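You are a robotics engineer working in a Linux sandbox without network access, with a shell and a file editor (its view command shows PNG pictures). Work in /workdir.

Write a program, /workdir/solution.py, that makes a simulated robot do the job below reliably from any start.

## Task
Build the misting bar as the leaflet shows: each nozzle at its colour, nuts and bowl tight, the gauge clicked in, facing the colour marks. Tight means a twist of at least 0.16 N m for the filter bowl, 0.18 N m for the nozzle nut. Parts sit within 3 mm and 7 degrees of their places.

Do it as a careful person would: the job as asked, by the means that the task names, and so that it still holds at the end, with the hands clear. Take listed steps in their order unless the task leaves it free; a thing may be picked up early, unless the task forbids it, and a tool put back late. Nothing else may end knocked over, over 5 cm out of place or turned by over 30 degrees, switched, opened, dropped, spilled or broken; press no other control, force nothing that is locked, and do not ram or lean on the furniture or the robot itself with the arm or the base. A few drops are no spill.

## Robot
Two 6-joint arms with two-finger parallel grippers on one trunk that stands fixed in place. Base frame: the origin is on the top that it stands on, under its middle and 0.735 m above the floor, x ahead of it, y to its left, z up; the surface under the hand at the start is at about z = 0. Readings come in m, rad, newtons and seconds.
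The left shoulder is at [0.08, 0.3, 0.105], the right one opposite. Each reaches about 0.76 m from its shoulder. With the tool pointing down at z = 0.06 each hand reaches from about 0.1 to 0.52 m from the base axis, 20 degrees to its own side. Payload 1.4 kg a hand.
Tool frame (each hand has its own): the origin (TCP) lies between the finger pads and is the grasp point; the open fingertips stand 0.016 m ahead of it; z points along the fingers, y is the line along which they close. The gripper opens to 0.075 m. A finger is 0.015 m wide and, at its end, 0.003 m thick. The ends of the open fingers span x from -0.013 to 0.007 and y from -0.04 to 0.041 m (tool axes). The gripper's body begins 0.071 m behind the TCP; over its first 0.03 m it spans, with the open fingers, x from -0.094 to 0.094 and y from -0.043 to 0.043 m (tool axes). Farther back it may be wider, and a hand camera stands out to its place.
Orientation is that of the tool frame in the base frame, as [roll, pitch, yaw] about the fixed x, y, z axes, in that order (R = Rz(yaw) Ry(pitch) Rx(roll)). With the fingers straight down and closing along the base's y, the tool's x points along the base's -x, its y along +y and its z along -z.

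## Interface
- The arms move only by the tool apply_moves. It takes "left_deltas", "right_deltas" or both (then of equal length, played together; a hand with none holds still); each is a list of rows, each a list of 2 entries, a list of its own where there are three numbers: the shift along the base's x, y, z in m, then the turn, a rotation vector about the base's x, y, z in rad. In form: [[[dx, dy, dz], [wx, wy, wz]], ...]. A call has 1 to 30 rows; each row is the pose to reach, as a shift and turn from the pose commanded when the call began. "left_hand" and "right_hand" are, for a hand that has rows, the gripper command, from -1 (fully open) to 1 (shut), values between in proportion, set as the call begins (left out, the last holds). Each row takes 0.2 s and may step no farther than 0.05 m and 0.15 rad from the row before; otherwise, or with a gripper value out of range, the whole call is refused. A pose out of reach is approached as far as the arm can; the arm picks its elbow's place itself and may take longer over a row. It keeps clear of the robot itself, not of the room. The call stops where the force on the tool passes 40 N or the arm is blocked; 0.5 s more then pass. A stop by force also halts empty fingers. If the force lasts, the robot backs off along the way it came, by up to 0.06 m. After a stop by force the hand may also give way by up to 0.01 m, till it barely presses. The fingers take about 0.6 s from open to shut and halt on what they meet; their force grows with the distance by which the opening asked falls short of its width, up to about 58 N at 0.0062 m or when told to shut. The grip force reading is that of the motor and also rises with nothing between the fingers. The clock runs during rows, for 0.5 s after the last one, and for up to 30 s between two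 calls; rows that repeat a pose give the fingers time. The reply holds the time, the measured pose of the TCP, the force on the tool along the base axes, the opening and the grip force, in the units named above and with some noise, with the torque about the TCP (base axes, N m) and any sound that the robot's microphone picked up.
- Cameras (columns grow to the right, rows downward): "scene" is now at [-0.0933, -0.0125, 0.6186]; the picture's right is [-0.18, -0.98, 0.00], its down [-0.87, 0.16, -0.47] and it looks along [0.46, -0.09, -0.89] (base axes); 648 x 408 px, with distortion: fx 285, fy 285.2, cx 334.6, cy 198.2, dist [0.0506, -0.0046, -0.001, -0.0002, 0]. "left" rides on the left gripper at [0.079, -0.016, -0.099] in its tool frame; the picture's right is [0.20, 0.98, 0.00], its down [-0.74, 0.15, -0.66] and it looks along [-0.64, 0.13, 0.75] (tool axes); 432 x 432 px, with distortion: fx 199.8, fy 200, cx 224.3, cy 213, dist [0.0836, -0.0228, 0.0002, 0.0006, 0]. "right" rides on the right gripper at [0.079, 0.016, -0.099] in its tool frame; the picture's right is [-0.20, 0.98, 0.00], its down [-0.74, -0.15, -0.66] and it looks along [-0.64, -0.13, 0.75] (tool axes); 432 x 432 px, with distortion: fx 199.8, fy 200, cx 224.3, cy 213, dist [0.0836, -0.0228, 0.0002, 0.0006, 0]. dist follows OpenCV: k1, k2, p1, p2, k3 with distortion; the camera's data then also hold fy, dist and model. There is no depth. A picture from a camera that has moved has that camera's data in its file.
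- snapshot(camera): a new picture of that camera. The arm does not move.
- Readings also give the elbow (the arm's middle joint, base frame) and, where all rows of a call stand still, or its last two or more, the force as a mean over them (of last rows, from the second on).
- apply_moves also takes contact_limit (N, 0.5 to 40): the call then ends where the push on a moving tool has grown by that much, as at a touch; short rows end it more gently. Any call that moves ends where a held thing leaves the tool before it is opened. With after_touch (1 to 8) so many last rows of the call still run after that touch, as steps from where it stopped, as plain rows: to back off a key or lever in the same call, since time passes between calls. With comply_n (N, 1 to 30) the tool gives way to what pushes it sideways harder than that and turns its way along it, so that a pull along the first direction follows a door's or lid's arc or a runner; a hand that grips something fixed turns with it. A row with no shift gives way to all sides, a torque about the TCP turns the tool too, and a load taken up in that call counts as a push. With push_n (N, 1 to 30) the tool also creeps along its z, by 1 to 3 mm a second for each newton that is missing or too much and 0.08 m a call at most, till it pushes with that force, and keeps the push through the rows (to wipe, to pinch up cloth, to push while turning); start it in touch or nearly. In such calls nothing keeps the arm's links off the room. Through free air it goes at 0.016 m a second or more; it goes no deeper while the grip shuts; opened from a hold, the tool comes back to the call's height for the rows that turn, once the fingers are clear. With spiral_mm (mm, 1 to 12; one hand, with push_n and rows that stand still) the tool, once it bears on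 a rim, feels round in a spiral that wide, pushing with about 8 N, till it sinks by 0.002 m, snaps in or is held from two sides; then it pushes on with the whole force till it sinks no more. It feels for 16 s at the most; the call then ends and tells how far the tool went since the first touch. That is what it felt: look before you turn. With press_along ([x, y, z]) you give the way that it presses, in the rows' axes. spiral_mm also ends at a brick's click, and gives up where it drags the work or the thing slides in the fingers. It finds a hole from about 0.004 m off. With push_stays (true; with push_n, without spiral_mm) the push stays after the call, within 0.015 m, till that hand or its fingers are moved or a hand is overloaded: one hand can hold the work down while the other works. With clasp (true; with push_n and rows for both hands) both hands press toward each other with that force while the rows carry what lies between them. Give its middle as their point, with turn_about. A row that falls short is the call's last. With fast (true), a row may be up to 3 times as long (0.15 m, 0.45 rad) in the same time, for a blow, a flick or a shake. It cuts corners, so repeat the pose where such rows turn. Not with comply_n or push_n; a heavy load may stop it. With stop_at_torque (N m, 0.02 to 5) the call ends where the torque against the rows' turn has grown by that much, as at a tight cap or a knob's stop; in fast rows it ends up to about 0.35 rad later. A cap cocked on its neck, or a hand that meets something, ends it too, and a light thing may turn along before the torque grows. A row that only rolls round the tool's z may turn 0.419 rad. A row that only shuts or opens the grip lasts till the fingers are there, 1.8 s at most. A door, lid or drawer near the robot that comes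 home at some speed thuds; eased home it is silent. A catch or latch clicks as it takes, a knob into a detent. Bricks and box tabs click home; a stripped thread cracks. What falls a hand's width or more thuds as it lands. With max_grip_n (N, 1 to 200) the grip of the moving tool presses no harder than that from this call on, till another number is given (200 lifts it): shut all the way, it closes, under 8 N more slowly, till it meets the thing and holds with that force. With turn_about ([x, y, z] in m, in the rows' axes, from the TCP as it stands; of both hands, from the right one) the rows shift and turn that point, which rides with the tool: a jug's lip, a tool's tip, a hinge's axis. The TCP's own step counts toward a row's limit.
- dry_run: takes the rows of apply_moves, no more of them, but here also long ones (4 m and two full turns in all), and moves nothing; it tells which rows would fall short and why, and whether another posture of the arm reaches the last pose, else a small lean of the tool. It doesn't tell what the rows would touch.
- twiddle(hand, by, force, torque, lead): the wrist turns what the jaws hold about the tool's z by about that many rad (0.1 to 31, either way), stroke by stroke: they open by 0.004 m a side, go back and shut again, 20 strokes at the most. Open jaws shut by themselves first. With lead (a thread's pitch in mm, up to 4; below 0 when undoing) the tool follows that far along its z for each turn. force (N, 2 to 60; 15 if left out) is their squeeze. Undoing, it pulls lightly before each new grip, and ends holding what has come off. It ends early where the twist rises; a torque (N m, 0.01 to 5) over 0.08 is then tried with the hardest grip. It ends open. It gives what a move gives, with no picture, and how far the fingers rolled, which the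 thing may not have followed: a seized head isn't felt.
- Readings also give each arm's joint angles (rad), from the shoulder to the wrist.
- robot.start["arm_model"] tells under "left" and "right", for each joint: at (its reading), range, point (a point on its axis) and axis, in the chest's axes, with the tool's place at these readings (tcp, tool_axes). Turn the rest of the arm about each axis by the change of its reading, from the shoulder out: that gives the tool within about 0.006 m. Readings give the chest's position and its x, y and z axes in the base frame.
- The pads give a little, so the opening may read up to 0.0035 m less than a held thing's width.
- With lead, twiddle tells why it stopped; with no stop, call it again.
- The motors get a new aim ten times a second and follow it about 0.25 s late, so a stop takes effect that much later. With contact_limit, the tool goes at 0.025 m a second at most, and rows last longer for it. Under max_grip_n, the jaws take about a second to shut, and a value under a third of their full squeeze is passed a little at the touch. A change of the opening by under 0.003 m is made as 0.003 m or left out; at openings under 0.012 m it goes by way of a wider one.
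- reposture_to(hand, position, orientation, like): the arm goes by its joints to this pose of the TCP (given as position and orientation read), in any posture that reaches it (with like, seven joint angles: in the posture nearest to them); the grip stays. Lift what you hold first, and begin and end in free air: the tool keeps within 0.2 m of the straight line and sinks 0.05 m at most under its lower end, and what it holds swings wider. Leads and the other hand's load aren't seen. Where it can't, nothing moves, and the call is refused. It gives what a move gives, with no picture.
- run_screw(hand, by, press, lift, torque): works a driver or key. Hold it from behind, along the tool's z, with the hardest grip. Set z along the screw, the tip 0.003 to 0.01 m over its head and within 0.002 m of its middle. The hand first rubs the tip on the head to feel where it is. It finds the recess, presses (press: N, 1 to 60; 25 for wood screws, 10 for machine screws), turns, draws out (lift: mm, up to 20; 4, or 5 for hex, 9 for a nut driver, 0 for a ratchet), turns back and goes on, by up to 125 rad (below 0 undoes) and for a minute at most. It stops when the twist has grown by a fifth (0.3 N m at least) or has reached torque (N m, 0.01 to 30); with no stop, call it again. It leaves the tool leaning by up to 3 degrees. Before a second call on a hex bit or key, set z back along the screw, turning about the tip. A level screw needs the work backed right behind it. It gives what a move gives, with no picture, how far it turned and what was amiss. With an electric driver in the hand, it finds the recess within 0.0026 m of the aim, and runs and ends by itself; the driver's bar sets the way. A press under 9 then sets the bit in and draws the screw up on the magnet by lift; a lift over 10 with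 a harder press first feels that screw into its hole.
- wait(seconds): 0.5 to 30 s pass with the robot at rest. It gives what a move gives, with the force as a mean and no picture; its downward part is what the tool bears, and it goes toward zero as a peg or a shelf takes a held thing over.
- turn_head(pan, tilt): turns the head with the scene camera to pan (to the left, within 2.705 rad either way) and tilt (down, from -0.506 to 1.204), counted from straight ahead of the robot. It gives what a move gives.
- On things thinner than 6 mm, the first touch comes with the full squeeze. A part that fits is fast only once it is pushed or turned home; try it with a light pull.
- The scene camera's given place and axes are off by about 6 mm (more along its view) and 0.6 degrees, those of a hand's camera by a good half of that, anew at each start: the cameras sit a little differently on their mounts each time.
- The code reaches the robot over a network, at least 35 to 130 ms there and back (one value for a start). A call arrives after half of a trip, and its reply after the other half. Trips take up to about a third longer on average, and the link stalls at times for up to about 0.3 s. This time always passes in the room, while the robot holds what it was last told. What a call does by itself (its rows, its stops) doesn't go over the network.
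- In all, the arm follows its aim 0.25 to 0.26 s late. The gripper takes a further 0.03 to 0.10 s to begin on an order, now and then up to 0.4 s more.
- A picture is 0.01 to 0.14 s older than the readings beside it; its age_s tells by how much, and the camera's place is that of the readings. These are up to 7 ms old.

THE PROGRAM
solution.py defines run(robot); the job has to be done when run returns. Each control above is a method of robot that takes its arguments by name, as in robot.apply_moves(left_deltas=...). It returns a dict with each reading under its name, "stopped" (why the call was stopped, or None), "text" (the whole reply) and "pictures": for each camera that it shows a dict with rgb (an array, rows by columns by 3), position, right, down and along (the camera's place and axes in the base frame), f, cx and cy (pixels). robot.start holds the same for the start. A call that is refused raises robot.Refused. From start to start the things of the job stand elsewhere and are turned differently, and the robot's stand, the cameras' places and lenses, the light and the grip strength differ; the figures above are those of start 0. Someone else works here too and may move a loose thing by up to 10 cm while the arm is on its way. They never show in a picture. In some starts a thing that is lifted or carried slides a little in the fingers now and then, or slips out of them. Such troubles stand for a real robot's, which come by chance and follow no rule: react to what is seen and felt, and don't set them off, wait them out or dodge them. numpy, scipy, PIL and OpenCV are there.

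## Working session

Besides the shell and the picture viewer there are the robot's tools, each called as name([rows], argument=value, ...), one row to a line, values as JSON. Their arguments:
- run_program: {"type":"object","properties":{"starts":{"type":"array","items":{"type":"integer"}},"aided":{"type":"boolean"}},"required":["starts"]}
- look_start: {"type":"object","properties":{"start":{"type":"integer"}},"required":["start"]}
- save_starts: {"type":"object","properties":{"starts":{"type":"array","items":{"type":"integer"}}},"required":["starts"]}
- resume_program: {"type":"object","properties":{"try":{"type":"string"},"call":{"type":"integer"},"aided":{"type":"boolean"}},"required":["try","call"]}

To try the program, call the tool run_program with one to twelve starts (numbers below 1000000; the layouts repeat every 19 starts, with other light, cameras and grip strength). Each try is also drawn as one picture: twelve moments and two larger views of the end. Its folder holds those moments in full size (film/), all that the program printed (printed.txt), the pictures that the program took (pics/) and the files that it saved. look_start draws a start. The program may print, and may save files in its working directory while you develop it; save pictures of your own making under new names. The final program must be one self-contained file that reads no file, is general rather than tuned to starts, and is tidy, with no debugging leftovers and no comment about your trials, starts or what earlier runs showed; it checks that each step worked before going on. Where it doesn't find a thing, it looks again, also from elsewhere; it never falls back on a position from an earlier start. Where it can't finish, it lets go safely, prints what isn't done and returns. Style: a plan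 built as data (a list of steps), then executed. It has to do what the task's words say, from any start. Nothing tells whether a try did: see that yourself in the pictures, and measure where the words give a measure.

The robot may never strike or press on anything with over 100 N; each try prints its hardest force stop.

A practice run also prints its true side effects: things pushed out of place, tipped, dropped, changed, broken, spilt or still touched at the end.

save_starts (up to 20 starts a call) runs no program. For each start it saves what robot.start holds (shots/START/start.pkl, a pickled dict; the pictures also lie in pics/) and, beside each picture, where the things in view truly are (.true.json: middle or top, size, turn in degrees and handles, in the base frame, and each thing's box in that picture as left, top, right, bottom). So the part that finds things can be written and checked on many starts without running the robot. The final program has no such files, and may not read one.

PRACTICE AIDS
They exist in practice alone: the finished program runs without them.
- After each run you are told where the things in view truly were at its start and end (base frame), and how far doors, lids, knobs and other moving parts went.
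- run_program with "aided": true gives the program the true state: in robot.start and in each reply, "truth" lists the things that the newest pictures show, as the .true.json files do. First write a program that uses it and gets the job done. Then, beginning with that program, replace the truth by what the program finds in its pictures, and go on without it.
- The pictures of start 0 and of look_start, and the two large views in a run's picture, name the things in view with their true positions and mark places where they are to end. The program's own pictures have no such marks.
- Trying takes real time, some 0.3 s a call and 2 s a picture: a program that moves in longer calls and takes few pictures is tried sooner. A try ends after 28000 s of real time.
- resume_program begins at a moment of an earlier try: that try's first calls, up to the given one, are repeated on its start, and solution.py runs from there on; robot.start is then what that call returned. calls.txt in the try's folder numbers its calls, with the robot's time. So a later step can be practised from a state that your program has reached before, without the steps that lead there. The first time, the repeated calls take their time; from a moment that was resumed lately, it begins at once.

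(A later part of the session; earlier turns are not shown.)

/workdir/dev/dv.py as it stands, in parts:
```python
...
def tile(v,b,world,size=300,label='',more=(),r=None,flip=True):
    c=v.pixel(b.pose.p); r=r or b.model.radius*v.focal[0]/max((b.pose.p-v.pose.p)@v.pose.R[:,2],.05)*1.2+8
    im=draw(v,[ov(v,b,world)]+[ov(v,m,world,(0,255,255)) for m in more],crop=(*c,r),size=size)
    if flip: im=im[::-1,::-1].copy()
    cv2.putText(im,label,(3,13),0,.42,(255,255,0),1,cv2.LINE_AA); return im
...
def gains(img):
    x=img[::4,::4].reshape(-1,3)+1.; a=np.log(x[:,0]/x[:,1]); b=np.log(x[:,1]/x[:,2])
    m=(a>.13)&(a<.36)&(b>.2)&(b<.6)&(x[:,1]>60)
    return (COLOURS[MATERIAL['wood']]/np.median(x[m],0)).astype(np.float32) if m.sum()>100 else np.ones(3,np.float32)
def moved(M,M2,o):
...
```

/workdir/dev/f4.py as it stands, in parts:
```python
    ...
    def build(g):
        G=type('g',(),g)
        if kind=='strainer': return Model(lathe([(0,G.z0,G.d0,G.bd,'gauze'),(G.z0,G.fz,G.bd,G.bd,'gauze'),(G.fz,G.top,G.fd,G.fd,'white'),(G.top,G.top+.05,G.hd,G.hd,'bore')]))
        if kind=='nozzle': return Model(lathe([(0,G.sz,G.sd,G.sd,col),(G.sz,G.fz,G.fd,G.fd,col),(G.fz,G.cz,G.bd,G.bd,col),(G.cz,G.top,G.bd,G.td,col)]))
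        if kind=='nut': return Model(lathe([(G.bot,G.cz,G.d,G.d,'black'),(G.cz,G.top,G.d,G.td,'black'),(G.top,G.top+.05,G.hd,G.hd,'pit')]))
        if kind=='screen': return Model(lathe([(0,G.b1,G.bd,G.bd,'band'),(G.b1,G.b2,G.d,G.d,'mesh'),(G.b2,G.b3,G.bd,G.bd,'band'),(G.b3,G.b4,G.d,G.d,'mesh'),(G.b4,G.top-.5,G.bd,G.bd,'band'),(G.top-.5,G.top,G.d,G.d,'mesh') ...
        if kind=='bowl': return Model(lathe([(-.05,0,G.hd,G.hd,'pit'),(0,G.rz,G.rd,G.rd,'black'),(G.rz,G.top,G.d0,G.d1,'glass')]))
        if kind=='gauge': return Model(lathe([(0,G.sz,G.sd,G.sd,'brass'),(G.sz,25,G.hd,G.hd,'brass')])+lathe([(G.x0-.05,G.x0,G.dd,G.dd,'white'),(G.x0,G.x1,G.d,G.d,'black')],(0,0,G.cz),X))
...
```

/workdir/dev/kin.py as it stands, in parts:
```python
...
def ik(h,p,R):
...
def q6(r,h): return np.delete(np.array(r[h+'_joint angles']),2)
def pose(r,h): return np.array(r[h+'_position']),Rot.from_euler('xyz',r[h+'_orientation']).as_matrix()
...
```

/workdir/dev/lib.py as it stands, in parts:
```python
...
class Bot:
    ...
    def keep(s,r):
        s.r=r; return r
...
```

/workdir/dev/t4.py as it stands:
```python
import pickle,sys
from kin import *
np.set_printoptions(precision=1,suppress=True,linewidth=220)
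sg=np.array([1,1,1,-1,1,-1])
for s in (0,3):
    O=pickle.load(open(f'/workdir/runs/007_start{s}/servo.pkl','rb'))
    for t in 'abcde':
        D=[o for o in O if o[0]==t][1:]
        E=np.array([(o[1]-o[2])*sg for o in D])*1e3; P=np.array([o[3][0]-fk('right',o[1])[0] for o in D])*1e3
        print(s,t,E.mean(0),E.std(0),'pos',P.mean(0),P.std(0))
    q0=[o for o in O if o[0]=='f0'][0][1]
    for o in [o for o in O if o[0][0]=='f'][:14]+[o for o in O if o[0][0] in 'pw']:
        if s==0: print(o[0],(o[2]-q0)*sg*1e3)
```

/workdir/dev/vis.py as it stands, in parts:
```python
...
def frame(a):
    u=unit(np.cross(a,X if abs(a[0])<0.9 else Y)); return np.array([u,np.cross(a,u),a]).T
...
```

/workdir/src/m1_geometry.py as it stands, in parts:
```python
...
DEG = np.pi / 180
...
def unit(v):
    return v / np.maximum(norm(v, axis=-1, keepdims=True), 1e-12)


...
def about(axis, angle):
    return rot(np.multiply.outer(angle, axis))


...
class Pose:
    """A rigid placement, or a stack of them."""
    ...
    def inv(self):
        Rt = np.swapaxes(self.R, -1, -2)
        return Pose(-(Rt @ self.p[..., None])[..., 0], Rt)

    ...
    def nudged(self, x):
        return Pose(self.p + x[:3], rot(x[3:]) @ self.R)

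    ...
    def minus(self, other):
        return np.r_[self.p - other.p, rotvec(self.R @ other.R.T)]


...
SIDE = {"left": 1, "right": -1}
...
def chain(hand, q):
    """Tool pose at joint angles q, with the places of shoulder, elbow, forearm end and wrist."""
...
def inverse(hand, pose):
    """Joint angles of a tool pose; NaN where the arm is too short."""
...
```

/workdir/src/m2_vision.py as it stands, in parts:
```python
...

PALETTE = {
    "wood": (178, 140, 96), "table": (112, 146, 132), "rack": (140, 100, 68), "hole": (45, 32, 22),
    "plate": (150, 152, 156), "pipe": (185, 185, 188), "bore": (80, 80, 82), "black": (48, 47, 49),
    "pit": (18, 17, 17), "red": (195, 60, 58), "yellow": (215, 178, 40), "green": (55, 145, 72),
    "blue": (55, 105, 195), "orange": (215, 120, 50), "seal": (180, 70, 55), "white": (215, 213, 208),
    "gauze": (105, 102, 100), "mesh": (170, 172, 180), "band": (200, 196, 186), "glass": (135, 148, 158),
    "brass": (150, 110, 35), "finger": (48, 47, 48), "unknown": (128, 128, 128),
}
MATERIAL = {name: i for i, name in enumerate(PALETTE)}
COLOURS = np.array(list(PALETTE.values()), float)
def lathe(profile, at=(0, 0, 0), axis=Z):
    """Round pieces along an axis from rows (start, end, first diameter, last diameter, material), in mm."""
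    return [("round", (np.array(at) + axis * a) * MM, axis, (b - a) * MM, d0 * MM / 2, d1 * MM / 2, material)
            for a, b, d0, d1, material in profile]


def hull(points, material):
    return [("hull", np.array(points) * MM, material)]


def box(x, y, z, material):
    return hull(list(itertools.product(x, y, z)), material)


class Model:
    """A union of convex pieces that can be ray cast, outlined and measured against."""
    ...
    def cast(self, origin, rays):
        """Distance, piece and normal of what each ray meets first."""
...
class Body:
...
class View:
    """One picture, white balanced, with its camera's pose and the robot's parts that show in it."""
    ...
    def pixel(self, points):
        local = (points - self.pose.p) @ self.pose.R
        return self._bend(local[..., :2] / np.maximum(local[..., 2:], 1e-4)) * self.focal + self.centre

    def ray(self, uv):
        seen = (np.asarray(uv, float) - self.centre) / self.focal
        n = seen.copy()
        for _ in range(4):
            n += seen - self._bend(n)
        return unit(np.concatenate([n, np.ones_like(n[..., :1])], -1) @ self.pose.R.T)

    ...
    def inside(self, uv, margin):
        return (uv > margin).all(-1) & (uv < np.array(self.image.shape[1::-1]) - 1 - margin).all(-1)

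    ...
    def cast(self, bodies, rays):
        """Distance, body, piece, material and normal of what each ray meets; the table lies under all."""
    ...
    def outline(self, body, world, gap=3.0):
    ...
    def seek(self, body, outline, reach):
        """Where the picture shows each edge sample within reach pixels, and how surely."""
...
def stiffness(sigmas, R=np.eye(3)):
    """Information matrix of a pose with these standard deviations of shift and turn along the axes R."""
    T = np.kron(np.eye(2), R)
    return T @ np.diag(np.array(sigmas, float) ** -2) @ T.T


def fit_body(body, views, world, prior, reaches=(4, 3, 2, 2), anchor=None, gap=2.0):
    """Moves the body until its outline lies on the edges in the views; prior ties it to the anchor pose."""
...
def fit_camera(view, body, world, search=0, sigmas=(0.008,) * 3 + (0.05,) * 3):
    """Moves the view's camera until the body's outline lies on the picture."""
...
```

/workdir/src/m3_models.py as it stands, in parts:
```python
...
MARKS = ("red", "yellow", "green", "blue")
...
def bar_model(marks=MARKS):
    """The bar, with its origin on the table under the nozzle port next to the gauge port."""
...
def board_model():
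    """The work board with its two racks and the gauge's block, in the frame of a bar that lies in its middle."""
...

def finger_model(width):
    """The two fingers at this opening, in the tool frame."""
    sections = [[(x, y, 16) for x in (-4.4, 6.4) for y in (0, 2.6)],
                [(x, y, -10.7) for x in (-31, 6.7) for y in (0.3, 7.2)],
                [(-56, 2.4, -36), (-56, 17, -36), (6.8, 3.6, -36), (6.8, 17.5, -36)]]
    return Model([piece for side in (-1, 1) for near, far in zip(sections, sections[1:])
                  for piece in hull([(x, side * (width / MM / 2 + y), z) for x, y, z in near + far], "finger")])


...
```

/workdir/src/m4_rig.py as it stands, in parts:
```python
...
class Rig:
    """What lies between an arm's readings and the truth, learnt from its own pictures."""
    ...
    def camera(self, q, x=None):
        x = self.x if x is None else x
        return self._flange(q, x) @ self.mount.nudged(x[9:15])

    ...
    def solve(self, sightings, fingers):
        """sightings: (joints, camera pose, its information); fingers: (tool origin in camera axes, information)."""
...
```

```bash
cd /workdir/src; python3 - <<'E'
s=open('m3_models.py').read()
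s=s.replace('''def finger_model(width):''','''def surroundings_model():
    """The leaflet on its stand, in the board's frame."""
    return Model(hull([(x, y, z) for y in (-227, 203) for x, z in ((160, 0), (160, 12), (270, 272), (362, 0))], "unknown"))


@dataclass(eq=False)
class Kind:
    """A kind of part. Its frame stands on the middle of its foot, z up as it goes on the bar."""
    name: str
    model: Model
    height: float
    rests: tuple
    round: bool = True


def nozzle_kind(colour):
    return Kind(colour + " nozzle", Model(lathe([(0, 3.7, 4.8, 4.8, colour), (3.7, 6.7, 17.8, 17.8, colour),
                                                 (6.7, 25.2, 11.7, 11.7, colour), (25.2, 30.8, 11.7, 7, colour)])),
                31 * MM, (0, 30, 99))


NOZZLES = {colour: nozzle_kind(colour) for colour in MARKS}
STRAINER = Kind("strainer", Model(lathe([(0, 1.5, 7.5, 10.3, "gauze"), (1.5, 16.5, 10.3, 10.3, "gauze"),
                                         (16.5, 20.7, 17.8, 17.8, "white"), (20.7, 20.75, 6.5, 6.5, "bore")])),
                21 * MM, (0, 39, 76, 180))
NUT = Kind("nut", Model(lathe([(0.45, 0.5, 20, 20, "pit"), (0.5, 17.2, 29, 29, "black"), (17.2, 20.3, 29, 26.6, "black"),
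                               (20.3, 20.35, 12.8, 12.8, "pit")])), 21 * MM, (0, 28, 90, 180))
SCREEN = Kind("screen", Model(lathe([(0, 0.5, 22.4, 22.4, "mesh"), (0.5, 5, 22.9, 22.9, "band"), (5, 24.2, 22.4, 22.4, "mesh"),
                                     (24.2, 28.8, 22.9, 22.9, "band"), (28.8, 48, 22.4, 22.4, "mesh"),
                                     (48, 52.5, 22.9, 22.9, "band"), (52.5, 53, 22.4, 22.4, "mesh")])), 53 * MM, (0, 90))
BOWL = Kind("bowl", Model(lathe([(-0.05, 0, 36.8, 36.8, "pit"), (0, 15.6, 48.9, 48.9, "black"),
                                 (15.6, 58.5, 42.5, 40.4, "glass")])), 59 * MM, (0, 93, 180))
GAUGE = Kind("gauge", Model(lathe([(0, 14, 8, 8, "brass"), (14, 24, 13.9, 13.9, "brass")])
                            + lathe([(-10.05, -10, 38, 38, "white"), (-10, 10, 41.6, 41.6, "black")], (0, 0, 43.7), X)),
             65 * MM, (0, 90), round=False)


def finger_model(width):''')
open('m3_models.py','w').write(s)
E
cd ../dev; cat > f6.py <<'E'
from dv import *
from m4_rig import *
V=pickle.load(open('views.pkl','rb'))
BAR={0:(.376,-.008),1:(.376,-.058),2:(.326,-.058),3:(.326,.042)}; BM=bar_model(); BD=board_model()
KIND={'thimble strainer':STRAINER,'nozzle nut':NUT,'filter screen':SCREEN,'filter bowl':BOWL,'pressure gauge':GAUGE,**{c+' mist nozzle':k for c,k in NOZZLES.items()}}
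def feat(c):
    l=np.log(c+12); return np.stack([l.mean(-1),l[...,0]-l[...,1],l[...,2]-l[...,1]],-1)
S={}
for s in range(4):
    L=[e for run in [f'004_start{s}']+(['003_start0'] if s==0 else []) for e in pickle.load(open(f'/workdir/runs/{run}/log.pkl','rb')) if e['tag'] not in('fric','grip')]
    VS=[v for v in V if v.s==s]
    for h in SIDE:
        E=[e for e in L if e['cam']==h]; g=np.median([gains(e['pic']['rgb']) for e in E],0)
        for v,e in zip([v for v in VS if v.h==h],E): v.image=e['pic']['rgb'].astype(np.float32)*g
    T={(t['name'],tuple(t['centre'])):t for v in VS for t in v.truth or []}
    P=Pose(np.r_[BAR[s],0]); W=[Body(BM,P),Body(BD,P),Body(surroundings_model(),P)]; B=[]
    for (n,c),t in T.items():
        k=KIND.get(n); c=np.array(c)
        if not k or any(norm(c-b.c)<.004 for b in B): continue
        VV=[v for v in VS if v.inside(v.pixel(c),20) and 0.05<(c-v.pose.p)@v.pose.R[:,2] and norm(c-v.pose.p)<.4 and v.cast(v.robot+W,unit(c-v.pose.p)[None])[0][0]>norm(c-v.pose.p)]
        if not VV: continue
        VV.sort(key=lambda v:norm(c-v.pose.p)); best=None
        for yaw in (range(0,360,15) if t['tilt']>3 or k is GAUGE else [0]):
            R=about(Z,yaw*DEG)@about(Y,-t['tilt']*DEG*(1 if k is GAUGE else -1)); b=Body(k.model,Pose(c-R@Z*k.height/2,R))
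            f=fit_body(b,VV[:4],W,stiffness([.001]*3+[.01,.01,.1]),(4,3)); sc=f.quality*f.count
            if best is None or sc>best[0]: best=(sc,b)
        b=best[1]; b.c=c; B.append(b)
        if s==0:
            o=[]
            for v in VV[:5]:
                bb=Body(k.model,b.pose); f=fit_body(bb,[v],W+B[:-1],stiffness([.005,.005,.0001]+[.001]*3),(6,4,3,2)); o.append(f'{((bb.pose(Z*k.height/2)-c)[:2]*1e3).round(1)}q{f.quality:.1f}d{norm(c-v.pose.p):.2f}')
            print(n,*o)
    for v in VS:
        uv=np.stack(np.meshgrid(np.arange(432),np.arange(0,330)),-1)
        d,who,pc,m,N=v.cast(W+B+v.robot,v.ray(uv.reshape(-1,2))); m=m.reshape(330,432).astype(np.uint8); P3=v.pose.p+v.ray(uv.reshape(-1,2))*d[:,None]
        ok=(cv2.erode(m,np.ones((4,4)))==cv2.dilate(m,np.ones((4,4))))&((d<.4)&(P3[:,0]<.56)&(P3[:,0]>.12)&(P3[:,1]>BAR[s][1]-.45)&(P3[:,1]<BAR[s][1]+.45)).reshape(330,432)
        F=feat(v.image[:330]); up=N[:,2].reshape(330,432)
        for name,i in MATERIAL.items():
            x=np.c_[F[ok&(m==i)],up[ok&(m==i)]]
            if len(x): S.setdefault(name,[]).append(x[np.random.permutation(len(x))[:400]])
for name,x in S.items():
    x=np.concatenate(x); q=np.percentile(x[:,:3],[5,16,50,84,95],axis=0); top=x[:,3]>.7
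    col=lambda x:(np.exp(np.median(x[:,0]+np.c_[x[:,1],0*x[:,1],x[:,2]].T-(x[:,1]+x[:,2])/3,axis=1))-12).round() if len(x) else ''
    print(f'{name:8s}',len(x),'L',q[:,0].round(2),'a',q[:,1].round(2),'b',q[:,2].round(2),'top',col(x[top]),'side',col(x[~top]))
E
export OMP_NUM_THREADS=1; time python3 f6.py
```

```text
filter screen [ 0.5 -1.3]q0.3d0.13 [-0.8 -0.9]q0.5d0.17 [0.7 0.9]q0.5d0.20 [-1.6 -0. ]q0.5d0.21 [1.  0.3]q0.6d0.22
thimble strainer [-0.5  1. ]q0.6d0.13 [-0.7  0.7]q0.8d0.16 [-0.7  1.3]q0.7d0.21 [-1.2  1. ]q0.9d0.21 [-0.3 -1.8]q0.8d0.23
red mist nozzle [-1.5 -0.1]q0.6d0.14 [-2.2  0.4]q0.8d0.16 [-1.3  0.3]q0.6d0.17 [-2.2 -0.7]q0.8d0.18 [-1.1 -1.2]q0.6d0.21
thimble strainer [-1.1 -0.1]q1.0d0.21
yellow mist nozzle [-2.7  0.3]q0.7d0.16 [-3.1  0.5]q0.5d0.16 [-3.5  0.4]q0.8d0.16 [-3.4 -0.6]q0.5d0.17 [-1.7 -6. ]q0.5d0.38
green mist nozzle [-0.9 -0.6]q0.7d0.17 [-1.   0.2]q0.8d0.19 [-1.1 -1.2]q0.8d0.23 [-3.5 -1. ]q0.9d0.23 [-2.4  1.3]q0.8d0.24
blue mist nozzle [-1.7 -0.8]q0.7d0.12 [-1.6 -0. ]q0.6d0.16 [-2.2 -0.5]q0.5d0.16 [-2.8 -0.4]q0.7d0.16 [-3.8  0.8]q0.4d0.19
filter bowl [-0.1  0.7]q0.5d0.17 [0.2 2.9]q0.6d0.18 [0.5 1.6]q0.6d0.21 [0.2 1.8]q0.6d0.21 [-1.   0.6]q0.6d0.21
pressure gauge [-0.6 -0.5]q0.7d0.16 [-0.4  1.8]q0.7d0.18 [-1.9  0.3]q0.7d0.21 [-0.4 -0.7]q0.9d0.25 [-3.7  0.3]q0.5d0.25
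nozzle nut [-0.7 -0.8]q0.9d0.11 [-2.6 -0.9]q0.9d0.17 [-3.6 -2. ]q1.0d0.18 [-2.7 -0.4]q0.9d0.19 [1.1 0.1]q0.9d0.21
nozzle nut [-1.5 -0.6]q1.0d0.19 [-1.4  0.4]q0.9d0.20 [-2.1 -1.2]q1.0d0.20 [-1.2 -1.3]q1.0d0.23 [-4.6 -1.1]q1.0d0.26
nozzle nut [-1.3 -0.7]q0.9d0.15 [-3.3 -0.6]q0.9d0.20 [-3.4  0.4]q0.9d0.22 [-4.8 -0.9]q0.9d0.22 [1.1 0.2]q1.0d0.25
nozzle nut [-0.3 -1.3]q0.9d0.23 [-4.8 -0.4]q1.0d0.27 [-4.9  0.8]q1.0d0.29 [ 0.2 -0.2]q1.0d0.31 [-5.8 -0.9]q1.0d0.31
wood     56800 L [4.7  4.83 4.99 5.12 5.21] a [0.19 0.2  0.22 0.24 0.26] b [-0.38 -0.36 -0.33 -0.31 -0.29] top [179. 141.  97.] side [194. 153. 105.]
table    40660 L [4.6  4.79 4.99 5.13 5.24] a [-0.13 -0.12 -0.1  -0.08 -0.06] b [-0.16 -0.15 -0.13 -0.12 -0.11] top [132. 146. 126.] side 
rack     21442 L [3.99 4.26 4.75 4.91 4.98] a [0.23 0.25 0.28 0.31 0.34] b [-0.43 -0.38 -0.34 -0.3  -0.25] top [154. 114.  78.] side [90. 64. 40.]
plate    55147 L [4.32 4.51 4.75 5.04 5.25] a [0.   0.02 0.04 0.06 0.12] b [-0.15 -0.09 -0.06 -0.04 -0.02] top [110. 105.  98.] side [110.  98.  81.]
pipe     53733 L [4.7  4.87 5.1  5.26 5.36] a [0.02 0.03 0.05 0.06 0.08] b [-0.1  -0.08 -0.06 -0.04 -0.03] top [163. 155. 147.] side [158. 149. 139.]
bore     20701 L [3.72 4.   4.31 4.62 4.81] a [-0.01  0.01  0.04  0.05  0.07] b [-0.08 -0.07 -0.05 -0.03 -0.01] top [65. 63. 59.] side 
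black    51048 L [3.38 3.61 3.89 4.19 4.41] a [-0.01  0.02  0.06  0.11  0.17] b [-0.15 -0.1  -0.05 -0.01  0.02] top [54. 51. 49.] side [38. 34. 31.]
pit      14727 L [2.72 2.92 3.38 3.87 4.07] a [-0.54 -0.09  0.03  0.14  0.21] b [-0.22 -0.11 -0.01  0.1   0.55] top [14. 16. 16.] side [31. 30. 28.]
red      42895 L [4.33 4.44 4.6  4.95 5.2 ] a [0.31 0.45 0.9  1.04 1.08] b [-0.21 -0.17 -0.12 -0.08 -0.06] top [177.  66.  57.] side [152.  48.  36.]
yellow   45075 L [4.44 4.67 4.83 4.96 5.08] a [0.18 0.2  0.22 0.23 0.25] b [-1.52 -1.37 -1.13 -0.9  -0.75] top [200. 159.  42.] side [177. 137.  38.]
green    41666 L [4.34 4.45 4.61 4.94 5.2 ] a [-0.74 -0.7  -0.58 -0.2  -0.09] b [-0.65 -0.62 -0.54 -0.27 -0.18] top [ 69. 135.  74.] side [53. 99. 48.]
blue     44727 L [4.36 4.54 4.71 4.92 5.18] a [-0.52 -0.48 -0.39 -0.17 -0.04] b [0.15 0.31 0.46 0.51 0.53] top [ 64. 101. 166.] side [ 51.  82. 137.]
orange   6166 L [4.27 4.57 4.79 4.95 5.05] a [0.44 0.54 0.61 0.65 0.69] b [-0.83 -0.75 -0.63 -0.48 -0.32] top [217. 115.  56.] side [198. 101.  45.]
seal     8305 L [3.76 4.06 4.36 4.6  4.7 ] a [0.32 0.63 0.76 0.81 0.84] b [-0.32 -0.29 -0.24 -0.17 -0.07] top [126.  55.  41.] side 
finger   56800 L [3.87 3.99 4.24 4.54 4.82] a [0.03 0.05 0.07 0.1  0.13] b [-0.16 -0.12 -0.08 -0.04 -0.02] top [70. 64. 55.] side [63. 58. 52.]
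unknown  56800 L [3.88 4.1  4.61 5.33 5.46] a [-0.03  0.03  0.06  0.09  0.12] b [-0.16 -0.12 -0.08 -0.04 -0.01] top [112. 105.  98.] side [93. 88. 82.]
hole     3227 L [3.24 3.4  3.7  4.22 4.36] a [0.14 0.17 0.26 0.33 0.37] b [-0.45 -0.37 -0.29 -0.21 -0.18] top [42. 29. 18.] side 
white    4809 L [4.73 5.04 5.31 5.45 5.55] a [0.04 0.05 0.08 0.1  0.13] b [-0.15 -0.13 -0.11 -0.09 -0.09] top [236. 224. 203.] side [199. 181. 159.]
gauze    406 L [4.08 4.16 4.36 4.59 4.68] a [0.07 0.09 0.11 0.15 0.17] b [-0.22 -0.19 -0.14 -0.1  -0.09] top  side [76. 67. 57.]
mesh     3618 L [4.47 4.64 4.96 5.32 5.44] a [0.01 0.02 0.05 0.12 0.16] b [-0.2  -0.16 -0.08 -0.04 -0.03] top [192. 185. 177.] side [117. 105.  91.]
glass    3941 L [4.7  4.84 5.   5.14 5.24] a [-0.06 -0.04 -0.02  0.02  0.06] b [-0.13 -0.08 -0.04 -0.02 -0.  ] top [138. 141. 131.] side [137. 141. 135.]
brass    142 L [3.65 3.82 4.02 4.12 4.19] a [0.33 0.38 0.42 0.46 0.48] b [-1.3  -1.24 -1.14 -0.93 -0.71] top  side [96. 59. 11.]
band     494 L [4.26 4.56 4.92 5.09 5.16] a [0.03 0.04 0.07 0.13 0.19] b [-0.29 -0.19 -0.14 -0.11 -0.08] top  side [139. 128. 111.]
real	0m40.853s
user	0m37.470s
sys	0m3.332s
```

```bash
cd /workdir/src; python3 - <<'E'
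import re
s=open('m2_vision.py').read()
a=s.index('PALETTE = {'); b=s.index('MATERIAL =')
s=s[:a]+'''PALETTE = {
    "wood": (170, 141, 104), "table": (125, 146, 135), "rack": (140, 110, 80), "hole": (42, 31, 21),
    "plate": (112, 112, 112), "pipe": (175, 175, 177), "bore": (63, 63, 63), "black": (48, 48, 49),
    "pit": (16, 16, 16), "red": (175, 62, 58), "yellow": (195, 162, 44), "green": (62, 135, 76),
    "blue": (60, 102, 178), "orange": (210, 118, 58), "seal": (135, 60, 48), "white": (222, 222, 215),
    "gauze": (92, 88, 82), "mesh": (165, 165, 168), "band": (185, 180, 170), "glass": (142, 152, 156),
    "brass": (125, 85, 20), "finger": (62, 62, 60), "unknown": (128, 128, 128),
}
'''+s[b:]
open('m2_vision.py','w').write(s)
E
cd ../dev; cat > f7.py <<'E'
# joint bundle: bench dims + rigs
from dv import *
from m4_rig import *
import f3
def rd(r,h): return Pose(r[h+'_position'],Rotation.from_euler('xyz',r[h+'_orientation']).as_matrix())
g=json.load(open('g.json')); g={k:v+(.5 if k in 'pz tz sz s0 gz gz0 fz oz oz0 f0 cz kz'.split() else 0) for k,v in g.items() if k[0]!='b'}
g.update({'B'+k:v for k,v in f3.g.items()}); g.update(p0=11.,gx=0.,fx=0.,cx=0.)
if os.path.exists('jg.json'): g.update(json.load(open('jg.json')))
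def bench(g):
    G=type('g',(),g)
    p=box((G.px0,G.px1),(G.py0,G.py1),(G.p0,G.pz),'plate')+lathe([(G.e1,G.i0,G.cd,G.cd,'pipe'),(G.e0,G.e1,G.ed,G.ed,'pipe'),(G.i0,G.i1,G.id0,G.id0,'orange'),(G.i1,G.i2,G.id1,G.id2,'orange')],(G.cx,0,G.cz),Y)
    for i,c in enumerate(MARKS):
        y=-56*i; p+=box((G.lx0,G.lx1),(y+G.ly-G.lw,y+G.ly+G.lw),(G.pz,G.pz+.1),c)+lathe([(G.s0,G.sz,G.sd0,G.sd,'pipe'),(G.sz,G.tz,G.tod,G.tod,'pipe'),(G.tz,G.tz+.05,G.tid,G.tid,'bore')],(0,y,0))
    p+=lathe([(45,G.gz0,G.gs,G.gs,'pipe'),(G.gz0,G.gz,G.gd,G.gd,'blue'),(G.gz,G.gz+.05,G.gid,G.gid,'pit')],(G.gx,G.gy,0))
    p+=lathe([(G.f0,G.oz0,G.fd0,G.fd,'black'),(G.oz0,G.oz,G.od,G.od1,'seal'),(G.oz,G.fz,G.fod,G.fod,'black'),(G.fz,G.fz+.05,G.fid,G.fid,'pit')],(G.fx,G.fy,0))
    for y in (G.k1,G.k2,G.k3): p+=box((-G.kx1,-G.kx0),(y-G.kw,y+G.kw),(19,G.kz),'black')+box((G.kx0,G.kx1),(y-G.kw,y+G.kw),(19,G.kz),'black')
    G=type('g',(),{k[1:]:v for k,v in g.items() if k[0]=='B'})
    p+=box((G.bx0,G.bx1),(G.by0,G.by1),(0,9),'wood')+box((G.nx0,G.nx1),(G.ny0,G.ny1),(9,G.nz),'rack')+box((G.sx0,G.sx1),(G.sy0,G.sy1),(9,G.sz),'rack')+box((G.kx0,G.kx1),(G.ky0,G.ky1),(9,G.kz),'rack')
    for i in range(4): p+=lathe([(G.nz,G.nz+.05,G.nhd,G.nhd,'hole')],(G.nhx,G.nhy-i*G.nhp,0))+lathe([(G.sz,G.sz+.05,G.shd,G.shd,'hole')],(G.shx,G.shy+i*G.shp,0))
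    return Model(p+lathe([(G.kz,G.kz+.05,G.khd,G.khd,'hole')],((G.kx0+G.kx1)/2,(G.ky0+G.ky1)/2,0)))
def torques(h,q):
    T,P=chain(h,q); s=SIDE[h]; ay=about(Z,-s*q[0])@Y; A=[ay,ay,ay,unit(np.cross(P[3]-P[2],ay)),T.R[:,2]]; P=P+[P[3]]
    com=[(P[0]+P[1])/2,(P[1]+P[2])/2,(P[2]+P[3])/2,P[3],P[3]+T.R@[0.005,0,.06]]; m=[1.47,.98,.47,.4,.6]
    return np.r_[0,[sum(np.cross(com[k]-P[j],[0,0,-9.81*m[k]])@A[j] for k in range(j,5)) for j in range(5)]]
if __name__=='__main__':
  FLEX=int(sys.argv[2]); keys=[k for k in g if k!='tz']; g['tz']=79.; BAR=f3.BAR; V=f3.V; rigs={}; NX=15+6
  for s in range(4):
    st=pickle.load(open(f'/workdir/shots/{s}/start.pkl','rb'))
    for h in SIDE:
        r=rigs[s,h]=Rig(h,rd(st,h).inv@View(st['pictures'][h]).pose); VV=[v for v in V if (v.s,v.h)==(s,h)]
        r.solve([(v.q,v.pose,np.eye(6)*1e9) for v in VV],[]); r.y=np.r_[r.x[:15],np.zeros(6)]
        gg=np.median([gains(v.image) for v in VV],0)
        for v in VV: v.image*=gg; v.slack=np.zeros(6); v.tau=torques(h,v.q); v.robot=[Body(b.model,b.pose) for b in v.robot]
  def cam(v,y): return rigs[v.s,v.h].camera(v.q+y[15:]*v.tau,np.r_[y[:15],0,0,0])
  SL=stiffness([.0003]*3+[.1*DEG]*3); SG=np.r_[Rig.SIGMA[:15],[.01 if FLEX else 1e-6]*6]; n=len(keys)
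  for reach in eval(sys.argv[1]):
    M=bench(g); M2=[bench({**g,k:g[k]+.05}) for k in keys]; N=n+NX*8; A=np.zeros((N,N)); b=np.zeros(N); A[:n,:n]=np.eye(n)*.5; keep=[]; Q=[]
    for j,(key,r) in enumerate(rigs.items()):
        I=n+j*NX+np.arange(NX); A[I,I]+=SG**-2; b[I]-=r.y/SG**2; r.I=I
    for v in V:
        r=rigs[v.s,v.h]; c0=cam(v,r.y); v.pose=c0.nudged(v.slack); D=np.stack([cam(v,r.y+1e-6*e).minus(c0) for e in np.eye(NX)],1)/1e-6
        P0=Pose(np.r_[BAR[v.s],0]); body=Body(M,P0); o=v.outline(body,[Body(surroundings_model(),P0)],3.)
        if len(o.points)<20: continue
        e,w=v.seek(body,o,reach); P=P0(o.points); uv=v.pixel(P); s=np.stack([((v.pixel(P+1e-5*x)-uv)*o.normals).sum(1) for x in (X,Y,Z)],1)/1e-5; res=((e-uv)*o.normals).sum(1)
        Q.append((w*(abs(res)<1)).mean()); w=w/(1+(res/(reach/3))**2)**2; J=-np.c_[s,np.cross(P-v.pose.p,s)]; G=np.c_[np.stack([(moved(M,m,o)*s).sum(1)/.05 for m in M2],1),J@D]
        Hc=np.linalg.inv(J.T@(J*w[:,None])+SL); K=G.T@(J*w[:,None]); bc=J.T@(w*res)-SL@v.slack; I=np.r_[np.arange(n),r.I]
        A[np.ix_(I,I)]+=G.T@(G*w[:,None])-K@Hc@K.T; b[I]+=G.T@(w*res)-K@Hc@bc; keep.append((v,Hc,K,bc,I))
    x=np.linalg.solve(A,b)
    for k,d in zip(keys,x): g[k]+=float(d)
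    for r in rigs.values(): r.y+=x[r.I]
    for v,Hc,K,bc,I in keep: v.slack=v.slack+Hc@(bc-K.T@x[I])
    S=np.array([v.slack for v in V]); print(reach,np.percentile(Q,[10,50,90]).round(3),'slack',(S[:,:3].std(0)*1e3).round(2),np.degrees(S[:,3:].std(0)).round(3),flush=True)
  print(' '.join(f'{k}={x:.1f}' for k,x in g.items())); json.dump(g,open('jg.json','w'))
  for k,r in rigs.items(): print(k,'dq',np.degrees(r.y[:6]).round(1),'base',(r.y[6:9]*1e3).round(1),'cam',(r.y[9:12]*1e3).round(1),np.degrees(r.y[12:15]).round(2),'flex',np.degrees(r.y[16:]).round(2))
  pickle.dump([(v.pose.p,v.pose.R,v.slack) for v in V],open('poses.pkl','wb'))
E
export OMP_NUM_THREADS=1; time python3 f7.py '[6,5,4,4,3,3,3]' 0; time python3 f7.py '[6,5,4,4,3,3,3,3]' 1
```

```text
6 [0.156 0.481 0.697] slack [0.25 0.3  0.26] [0.104 0.092 0.111]
5 [0.44  0.674 0.75 ] slack [0.29 0.37 0.34] [0.127 0.103 0.15 ]
4 [0.589 0.698 0.768] slack [0.3  0.39 0.35] [0.132 0.104 0.16 ]
4 [0.614 0.71  0.781] slack [0.3  0.39 0.35] [0.134 0.105 0.165]
3 [0.625 0.714 0.782] slack [0.29 0.39 0.34] [0.131 0.103 0.163]
3 [0.624 0.713 0.781] slack [0.29 0.38 0.33] [0.13  0.102 0.162]
3 [0.624 0.713 0.781] slack [0.29 0.38 0.33] [0.13  0.102 0.162]
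lx0=-47.3 lx1=-23.4 lw=21.0 pz=19.4 px0=-50.6 px1=39.2 py0=-201.7 py1=178.1 tz=79.0 tid=12.1 tod=18.9 sz=60.8 sd=30.0 sd0=30.6 s0=29.2 gy=60.1 gz=74.5 gd=17.7 gid=8.4 gz0=59.3 gs=21.9 fy=128.2 fz=79.0 fid=24.5 fod=34.6 oz=67.1 oz0=65.7 od=44.9 od1=46.2 fd=49.0 fd0=44.3 f0=21.5 cz=43.0 cd=25.2 ly=-0.0 kx0=0.5 kx1=16.6 kw=4.4 kz=48.0 k1=88.0 k2=-28.1 k3=-140.1 e0=-201.4 e1=-184.0 ed=29.5 i0=158.2 i1=164.3 i2=186.1 id0=23.8 id1=17.5 id2=13.4 Bbx0=-185.5 Bbx1=142.4 Bby0=-440.9 Bby1=417.4 Bnx0=-142.3 Bnx1=-118.4 Bny0=-403.1 Bny1=-221.2 Bnz=21.8 Bnhx=-130.4 Bnhy=-237.0 Bnhp=50.0 Bnhd=6.7 Bsx0=-142.3 Bsx1=-118.4 Bsy0=197.4 Bsy1=378.3 Bsz=29.9 Bshx=-130.4 Bshy=213.3 Bshp=50.2 Bshd=12.3 Bkx0=77.4 Bkx1=101.1 Bky0=242.2 Bky1=274.0 Bkz=26.2 Bkhd=9.3 p0=8.9 gx=0.0 fx=0.0 cx=-0.1
(0, 'left') dq [ 0.8  0.4  0.1 -0.2  2.6 -1.4] base [-0.1 -3.6  1.5] cam [ 0.8  0.5 -5.2] [-0.27 -0.11  0.01] flex [ 0.  0.  0.  0. -0.]
(0, 'right') dq [-0.5  0.4 -0.4  3.8 -1.6  1.3] base [13.1 -1.4 -3.8] cam [ 1.4 -1.5 -4. ] [-0.12  0.06  0.04] flex [ 0.  0.  0.  0. -0.]
(1, 'left') dq [ 0.  -0.1  0.9  2.   2.2 -1.2] base [10.2 -7.  -1.5] cam [-0.7  4.9  0.5] [-0.04  0.33 -0.06] flex [0. 0. 0. 0. 0.]
(1, 'right') dq [ 0.   0.3 -0.8 -0.9  1.3  0.1] base [-7.8  3.2 -2.7] cam [ 3.4  0.1 -9.4] [0.14 0.01 0.01] flex [ 0.  0.  0.  0. -0.]
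(2, 'left') dq [ 0.8  0.1  0.4  1.8  1.8 -0.3] base [11.  -1.4  0.9] cam [-0.8  1.3 -0.9] [ 0.23 -0.06 -0.02] flex [-0.  0.  0.  0. -0.]
(2, 'right') dq [ 0.6  0.2  0.4  2.8  1.5 -0.9] base [12.2  0.4 -1.4] cam [-0.4  3.6 -3.2] [ 0.28  0.06 -0.06] flex [ 0.  0.  0. -0.  0.]
(3, 'left') dq [-0.2  0.5  0.1 -1.5  0.5  5.2] base [-7.8  3.9  0.5] cam [-2.   1.2 -1.5] [-0.25 -0.23 -0.07] flex [-0.  0.  0. -0.  0.]
(3, 'right') dq [-0.2 -0.1 -0.  -0.5  0.  -4.2] base [-1.5  3.2 -4.1] cam [-4.9  2.  -0.9] [ 0.49  0.46 -0.08] flex [0. 0. 0. 0. 0.]
6 [0.14  0.475 0.703] slack [0.23 0.27 0.24] [0.089 0.076 0.113]
5 [0.409 0.701 0.767] slack [0.28 0.33 0.29] [0.108 0.083 0.15 ]
4 [0.628 0.712 0.777] slack [0.29 0.34 0.3 ] [0.111 0.084 0.159]
4 [0.631 0.715 0.785] slack [0.29 0.35 0.3 ] [0.113 0.085 0.162]
3 [0.622 0.713 0.784] slack [0.28 0.34 0.29] [0.11  0.084 0.16 ]
3 [0.623 0.714 0.782] slack [0.28 0.34 0.29] [0.11  0.084 0.159]
3 [0.623 0.713 0.781] slack [0.28 0.34 0.29] [0.11  0.084 0.159]
3 [0.627 0.714 0.779] slack [0.28 0.34 0.29] [0.11  0.084 0.159]
lx0=-47.3 lx1=-23.4 lw=21.0 pz=19.4 px0=-50.6 px1=39.2 py0=-201.7 py1=178.0 tz=79.0 tid=12.1 tod=18.9 sz=60.8 sd=30.0 sd0=30.5 s0=29.2 gy=60.1 gz=74.5 gd=17.7 gid=8.4 gz0=59.3 gs=21.9 fy=128.1 fz=79.0 fid=24.5 fod=34.6 oz=67.0 oz0=65.7 od=44.7 od1=46.2 fd=49.0 fd0=44.1 f0=21.3 cz=43.0 cd=25.1 ly=-0.0 kx0=0.5 kx1=16.5 kw=4.4 kz=48.0 k1=87.9 k2=-28.1 k3=-140.2 e0=-201.3 e1=-184.0 ed=29.5 i0=158.1 i1=164.2 i2=186.0 id0=23.8 id1=17.5 id2=13.3 Bbx0=-185.3 Bbx1=142.6 Bby0=-441.2 Bby1=417.2 Bnx0=-142.2 Bnx1=-118.3 Bny0=-403.0 Bny1=-221.1 Bnz=21.7 Bnhx=-130.3 Bnhy=-237.0 Bnhp=50.0 Bnhd=6.7 Bsx0=-142.2 Bsx1=-118.3 Bsy0=197.3 Bsy1=378.1 Bsz=29.8 Bshx=-130.2 Bshy=213.3 Bshp=50.1 Bshd=12.3 Bkx0=77.4 Bkx1=101.2 Bky0=242.0 Bky1=273.9 Bkz=26.2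 Bkhd=9.3 p0=8.9 gx=0.0 fx=0.0 cx=-0.1
(0, 'left') dq [ 0.8 -0.5 -1.6 -0.2  2.6 -1.4] base [ 0.2 -3.8  1.4] cam [ 0.6  0.4 -3.6] [-0.31  0.02  0.01] flex [ 0.06  0.36  0.08  1.21 -0.25]
(0, 'right') dq [-0.5 -0.3 -1.6  3.2 -1.5  1.3] base [13.  -1.2 -0.3] cam [ 1.6 -1.3 -1.4] [-0.15  0.16  0.03] flex [ 0.06  0.34  0.47 -0.66 -0.08]
(1, 'left') dq [-0.1 -1.  -1.4  2.4  2.1 -1.2] base [10.5 -7.8 -3.6] cam [-1.   4.8  1.5] [-0.09  0.39 -0.06] flex [0.07 0.4  0.12 0.56 0.03]
(1, 'right') dq [ 0.   0.2 -0.9 -1.   1.3  0.1] base [-8.2  3.2 -2.1] cam [ 3.4  0.1 -8.7] [0.15 0.04 0.01] flex [ 0.01  0.02  0.32 -0.16 -0.02]
(2, 'left') dq [ 0.7  0.  -0.2  1.7  1.8 -0.3] base [10.6 -1.2  1.5] cam [-0.8  1.3  0.1] [ 0.23 -0.03 -0.01] flex [ 0.01  0.11  0.07  0.71 -0.33]
(2, 'right') dq [ 0.5 -0.2  0.1  2.5  1.4 -0.9] base [12.3  0.8  0.5] cam [-0.4  3.6 -1.6] [ 0.35  0.1  -0.06] flex [ 0.05  0.1   0.55 -0.87  0.09]
(3, 'left') dq [-0.2  0.5 -2.1 -1.5  0.4  5.2] base [-9.   5.   1.1] cam [-2.1  1.4  0.7] [-0.3  -0.21 -0.07] flex [ 0.01  0.32  0.48  0.42 -0.  ]
(3, 'right') dq [-0.3 -0.7 -0.6 -0.8  0.  -4.4] base [-1.9  3.8 -1.6] cam [-4.4  2.1  1.6] [ 0.41  0.49 -0.08] flex [ 0.06  0.14  0.67 -0.69  0.13]
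real	1m28.438s
user	1m27.785s
sys	0m0.476s

real	2m0.006s
user	1m59.574s
sys	0m0.388s
```

```bash
cd /workdir/dev; cat > f8.py <<'E'
from f7 import *
V=f3.V; PS=pickle.load(open('poses.pkl','rb')); M=bench(g); E=[]
for s in range(4):
    L=[e for run in [f'004_start{s}']+(['003_start0'] if s==0 else []) for e in pickle.load(open(f'/workdir/runs/{run}/log.pkl','rb')) if e['tag'] not in('fric','grip')]
    for h in SIDE: E+=[e for e in L if e['cam']==h]
out=[]
for v,e,(p,R,_) in zip(V,E,PS):
    v.pose=Pose(p,R); P0=Pose(np.r_[f3.BAR[v.s],0]); b=Body(M,P0); f=fit_camera(v,b,[b,Body(surroundings_model(),P0)])
    if f.quality>.45 and f.count>100: out.append(dict(s=v.s,h=v.h,q=v.q,c=inverse(v.h,Pose(*e['cmd'][v.h])),pose=v.pose,H=f.information,tau=torques(v.h,v.q)))
pickle.dump(out,open('obs.pkl','wb'))
E
cat > f9.py <<'E'
from dv import *
from m4_rig import *
O=pickle.load(open('obs.pkl','rb'))
def rd(r,h): return Pose(r[h+'_position'],Rotation.from_euler('xyz',r[h+'_orientation']).as_matrix())
FR=np.array([.009,.021,.018,.014,.016,.015]); rigs={}
for s in range(4):
    st=pickle.load(open(f'/workdir/shots/{s}/start.pkl','rb'))
    for h in SIDE: rigs[s,h]=Rig(h,rd(st,h).inv@View(st['pictures'][h]).pose)
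FL=np.diag(np.r_[[.15e-3]*3,[.04*DEG]*3]**2)
for o in O: o['root']=np.linalg.cholesky(np.linalg.inv(np.linalg.inv(o['H'])+FL)).T; o['d']=np.clip((o['c']-o['q'])/FR*1.5,-1,1)
def run(feats,per=0):
    n=6*len(feats); SG=np.r_[[.02]*n,np.tile(np.r_[Rig.SIGMA[:15],[per or 1e-7]*n],8)]; x=np.zeros(len(SG)); m=15+n
    G={k:[o for o in O if (o['s'],o['h'])==k] for k in rigs}
    def res(k,sh,y):
        D=G[k]; q=np.array([o['q']+sum((sh+y[15:])[6*i:6*i+6]*f(o) for i,f in enumerate(feats)) for o in D]); C=rigs[k].camera(q,np.r_[y[:15],0,0,0])
        return np.array([C[i].minus(o['pose']) for i,o in enumerate(D)])
    for it in range(4):
        A=np.diag(SG**-2); b=-x/SG**2; RR=[];chi=[]
        for j,k in enumerate(rigs):
            I=np.r_[np.arange(n),n+j*m+np.arange(m)]; z=x[I]; Wt=np.array([o['root'] for o in G[k]]); f=lambda z:np.einsum('nij,nj->ni',Wt,res(k,z[:n],z[n:])).ravel()
            r=f(z); J=np.stack([f(z+1e-6*e)-r for e in np.eye(len(z))],1)/1e-6; w=1/(1+(r/4)**2) if it else r*0+1
            A[np.ix_(I,I)]+=J.T@(J*w[:,None]); b[I]-=J.T@(w*r); RR.append(res(k,z[:n],z[n:])); chi.append(r)
        x+=np.linalg.solve(A,b)
    chi=np.concatenate(chi); RR=np.concatenate(RR); print('chi',np.sqrt((chi**2).mean()).round(2),'mad',(1.48*np.median(abs(RR),0)*[1e3,1e3,1e3,57.3,57.3,57.3]).round(2),'\n',np.degrees(x[:n]).reshape(-1,6).round(2),'\n',np.degrees(np.sqrt(np.diag(np.linalg.inv(A)))[:n]).reshape(-1,6).round(2))
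    if per: print(np.degrees(x[n:].reshape(8,-1)[:,15:]).round(2))
run([]); run([lambda o:o['tau']]); run([lambda o:o['tau'],lambda o:o['d']]); run([lambda o:o['tau'],lambda o:o['d'],lambda o:np.tanh(o['tau']/.05)]); run([lambda o:o['tau'],lambda o:o['d']],.002)
E
export OMP_NUM_THREADS=1; python3 f8.py; time python3 f9.py
```

```text
chi 2.76 mad [0.83 0.69 0.57 0.16 0.31 0.17] 
 [] 
 []
chi 2.52 mad [0.73 0.63 0.54 0.13 0.22 0.17] 
 [[ 0.    0.05  0.29  0.29  0.14 -0.77]] 
 [[1.15 0.   0.03 0.03 0.08 0.68]]
chi 1.87 mad [0.66 0.4  0.55 0.12 0.22 0.13] 
 [[ 0.    0.06  0.16  0.26  0.26 -1.35]
 [-0.17 -0.08 -0.02 -0.03 -0.12 -0.09]] 
 [[1.15 0.   0.02 0.04 0.08 0.67]
 [0.   0.01 0.   0.01 0.01 0.01]]
chi 1.85 mad [0.69 0.38 0.55 0.12 0.2  0.13] 
 [[ 0.    0.05  0.19  0.13  0.    0.03]
 [-0.17 -0.07 -0.03 -0.04 -0.12 -0.09]
 [ 0.    0.04 -0.9   0.1   0.03 -0.11]] 
 [[1.15 0.   0.03 0.04 0.2  1.14]
 [0.   0.01 0.   0.01 0.01 0.01]
 [1.15 0.03 0.41 0.01 0.02 0.07]]
chi 1.76 mad [0.67 0.42 0.49 0.11 0.2  0.12] 
 [[ 0.    0.05  0.12  0.31  0.16 -1.39]
 [-0.17 -0.07 -0.02 -0.03 -0.11 -0.09]] 
 [[1.15 0.04 0.05 0.06 0.11 0.73]
 [0.04 0.04 0.04 0.04 0.04 0.04]]
[[ 0.    0.02  0.04 -0.01  0.12 -0.01 -0.01 -0.04 -0.02  0.02 -0.07  0.01]
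 [ 0.    0.03  0.09  0.01 -0.18 -0.02  0.04  0.01  0.05  0.05 -0.04 -0.02]
 [ 0.    0.01 -0.03 -0.06  0.16  0.01  0.01 -0.01  0.01 -0.06  0.05  0.03]
 [ 0.   -0.04 -0.08 -0.01  0.01 -0.01 -0.02  0.03  0.02  0.02  0.    0.03]
 [ 0.   -0.   -0.05 -0.06  0.04 -0.   -0.04 -0.04 -0.03 -0.02 -0.05 -0.02]
 [ 0.   -0.    0.04 -0.07 -0.16 -0.   -0.    0.   -0.03 -0.03  0.01  0.05]
 [ 0.   -0.02 -0.05  0.06  0.09  0.01  0.02  0.04  0.02  0.01  0.07 -0.05]
 [ 0.    0.    0.04  0.13 -0.07 -0.    0.01  0.   -0.01  0.01  0.03 -0.02]]
real	0m6.594s
user	0m6.554s
sys	0m0.036s
```

```bash
cd /workdir
cd dev; python3 t4.py | sed -n '6,40p'; python3 - <<'E'
import pickle
from kin import *
np.set_printoptions(precision=0,suppress=True,linewidth=220)
for s in (0,1,2,3):
    L=pickle.load(open(f'/workdir/runs/004_start{s}/log.pkl','rb'))
    for h in SIDE:
        E=np.array([ik(h,*e['cmd'][h])-q6(e['r'],h) for e in L if e['cam']==h and e['tag']=='cal'])*1e3
        print(s,h[0],'pos',np.array([np.median(c[c>0]) if (c>0).any() else 0 for c in E.T]),'neg',np.array([np.median(c[c<0]) if (c<0).any() else 0 for c in E.T]),'max',E.max(0),E.min(0))
print(L[0]['r'].keys())
E
```

```text
f0 [ -5.8 -16.3 -15.9 -16.4 -14.5 -15.6]
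f1 [ -5.8 -14.9 -14.1 -11.3 -11.7 -12. ]
f2 [ -3.7 -12.5 -12.6  -9.4  -8.7 -12.2]
f3 [ -2.6 -12.3 -11.5  -9.6  -6.2  -5.8]
f4 [ -1.  -11.5  -7.8  -5.   -6.7  -5.4]
f5 [-0.3 -8.2 -5.9 -2.9 -4.3  1.4]
f6 [ 0.9 -7.8 -1.8  2.6 -3.9  2.1]
f0 [-13.5 -16.7 -13.  -14.9 -16.   -9.4]
f1 [-10.7 -13.9 -12.3 -11.  -14.3  -5.2]
f2 [ -8.  -12.5 -10.7  -8.6 -10.7  -6.9]
f3 [ -6.9 -12.6  -6.2  -6.6  -6.2  -6.5]
f4 [ -2.1 -11.1  -3.3  -2.6  -3.5  -2.3]
f5 [-0.9 -9.8 -0.6  0.2 -3.6 -1.5]
f6 [-0.1 -9.2  3.8  2.8 -0.5  3.6]
p0 [ -9.6 -11.6 -17.5 -16.3 -15.5 -15.8]
p0.2 [ -9.5 -11.6 -14.5 -11.3 -13.7 -12.3]
p0.2 [ -9.1 -12.1 -13.4  -8.8 -11.8 -10.8]
p0.2 [ -9.2 -11.3 -14.3  -9.8 -11.8 -10.7]
p0 [ -7.9 -18.1 -15.7 -18.5 -14.5 -15.4]
p0.4 [ -7.5 -12.9 -14.1 -11.7 -10.7 -12.4]
p0.4 [ -7.7 -12.4 -14.1 -11.8 -11.1  -8.7]
p0.4 [ -7.9  -5.6 -14.6 -12.   -9.1  -8.6]
p0 [-17.  -11.1 -18.1 -13.5 -16.1  -8.5]
p0.6 [-10.3  -4.5 -14.1  -8.5  -9.4  -4.7]
p0.6 [ -9.2  -4.3 -14.5  -9.1  -8.4  -4.7]
p0.6 [ -9.5  -4.4 -14.1  -8.8  -7.4  -4.4]
p0 [ -9.9 -16.4 -15.  -15.1 -17.5 -15.5]
p0.8 [-4.2 -8.1 -7.6 -8.4 -9.1 -8.7]
p0.8 [-5.8 -7.5 -4.4 -8.7 -7.2 -8.1]
p0.8 [-5.6 -4.2 -3.5 -7.6 -6.4 -4.8]
p0 [-14.7 -14.   -8.3  -7.5 -15.8 -11.7]
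p1.0 [-9.9 -6.2  5.5  0.5 -8.5 -3.1]
p1.0 [-9.7 -4.7  5.2  0.1 -6.7  0.3]
p1.0 [-5.9 -4.   1.3 -0.1 -5.2 -0. ]
p0 [-13.2  -9.2 -22.  -18.4 -18.7 -13.2]
0 l pos [ 4. 21. 15. 15. 19. 13.] neg [ -7. -27. -27. -15. -14. -14.] max [ 9. 31. 22. 21. 22. 18.] [ -9. -28. -39. -19. -19. -18.]
0 r pos [ 8. 12. 19.  9. 17. 15.] neg [ -6. -18. -13. -19. -16. -12.] max [10. 28. 26. 19. 22. 19.] [-10. -25. -28. -32. -20. -23.]
1 l pos [ 7. 21. 16. 19. 15. 14.] neg [ -6. -23. -20. -20. -17. -17.] max [10. 25. 21. 26. 23. 16.] [ -7. -32. -22. -22. -19. -21.]
1 r pos [ 3. 17. 13. 15. 11. 16.] neg [ -4. -16. -22. -17. -19. -17.] max [11. 22. 18. 24. 23. 21.] [-10. -21. -30. -19. -22. -22.]
2 l pos [ 6. 19. 17. 16. 17. 15.] neg [ -3. -18. -21. -21. -13. -16.] max [ 8. 21. 22. 22. 22. 20.] [ -4. -24. -26. -27. -17. -19.]
2 r pos [ 7. 16. 17. 14. 18. 14.] neg [ -5.  -6. -24. -15. -16. -12.] max [10. 19. 20. 20. 24. 19.] [-15. -17. -29. -20. -23. -18.]
3 l pos [ 6. 18. 19. 15. 14. 14.] neg [ -5. -15. -21. -18. -16. -20.] max [13. 26. 21. 23. 23. 21.] [ -8. -27. -34. -24. -22. -24.]
3 r pos [ 5. 18. 11. 15. 15. 15.] neg [ -6. -11. -25. -15. -18. -14.] max [14. 25. 17. 27. 19. 22.] [-12. -18. -33. -20. -23. -17.]
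dict_keys(['stopped', 'clock', 'left_position', 'left_orientation', 'left_wrist_force', 'left_mean force', 'left_moment', 'left_width', 'left_finger_force', 'left_joint angles', 'left_elbow', 'right_position', 'right_orientation', 'right_wrist_force', 'right_mean force', 'right_moment', 'right_width', 'right_finger_force', 'right_joint angles', 'right_elbow', "right joints allow a turn about the tool's z of", 'chest position', 'chest axes', 'head pan, tilt'])
```

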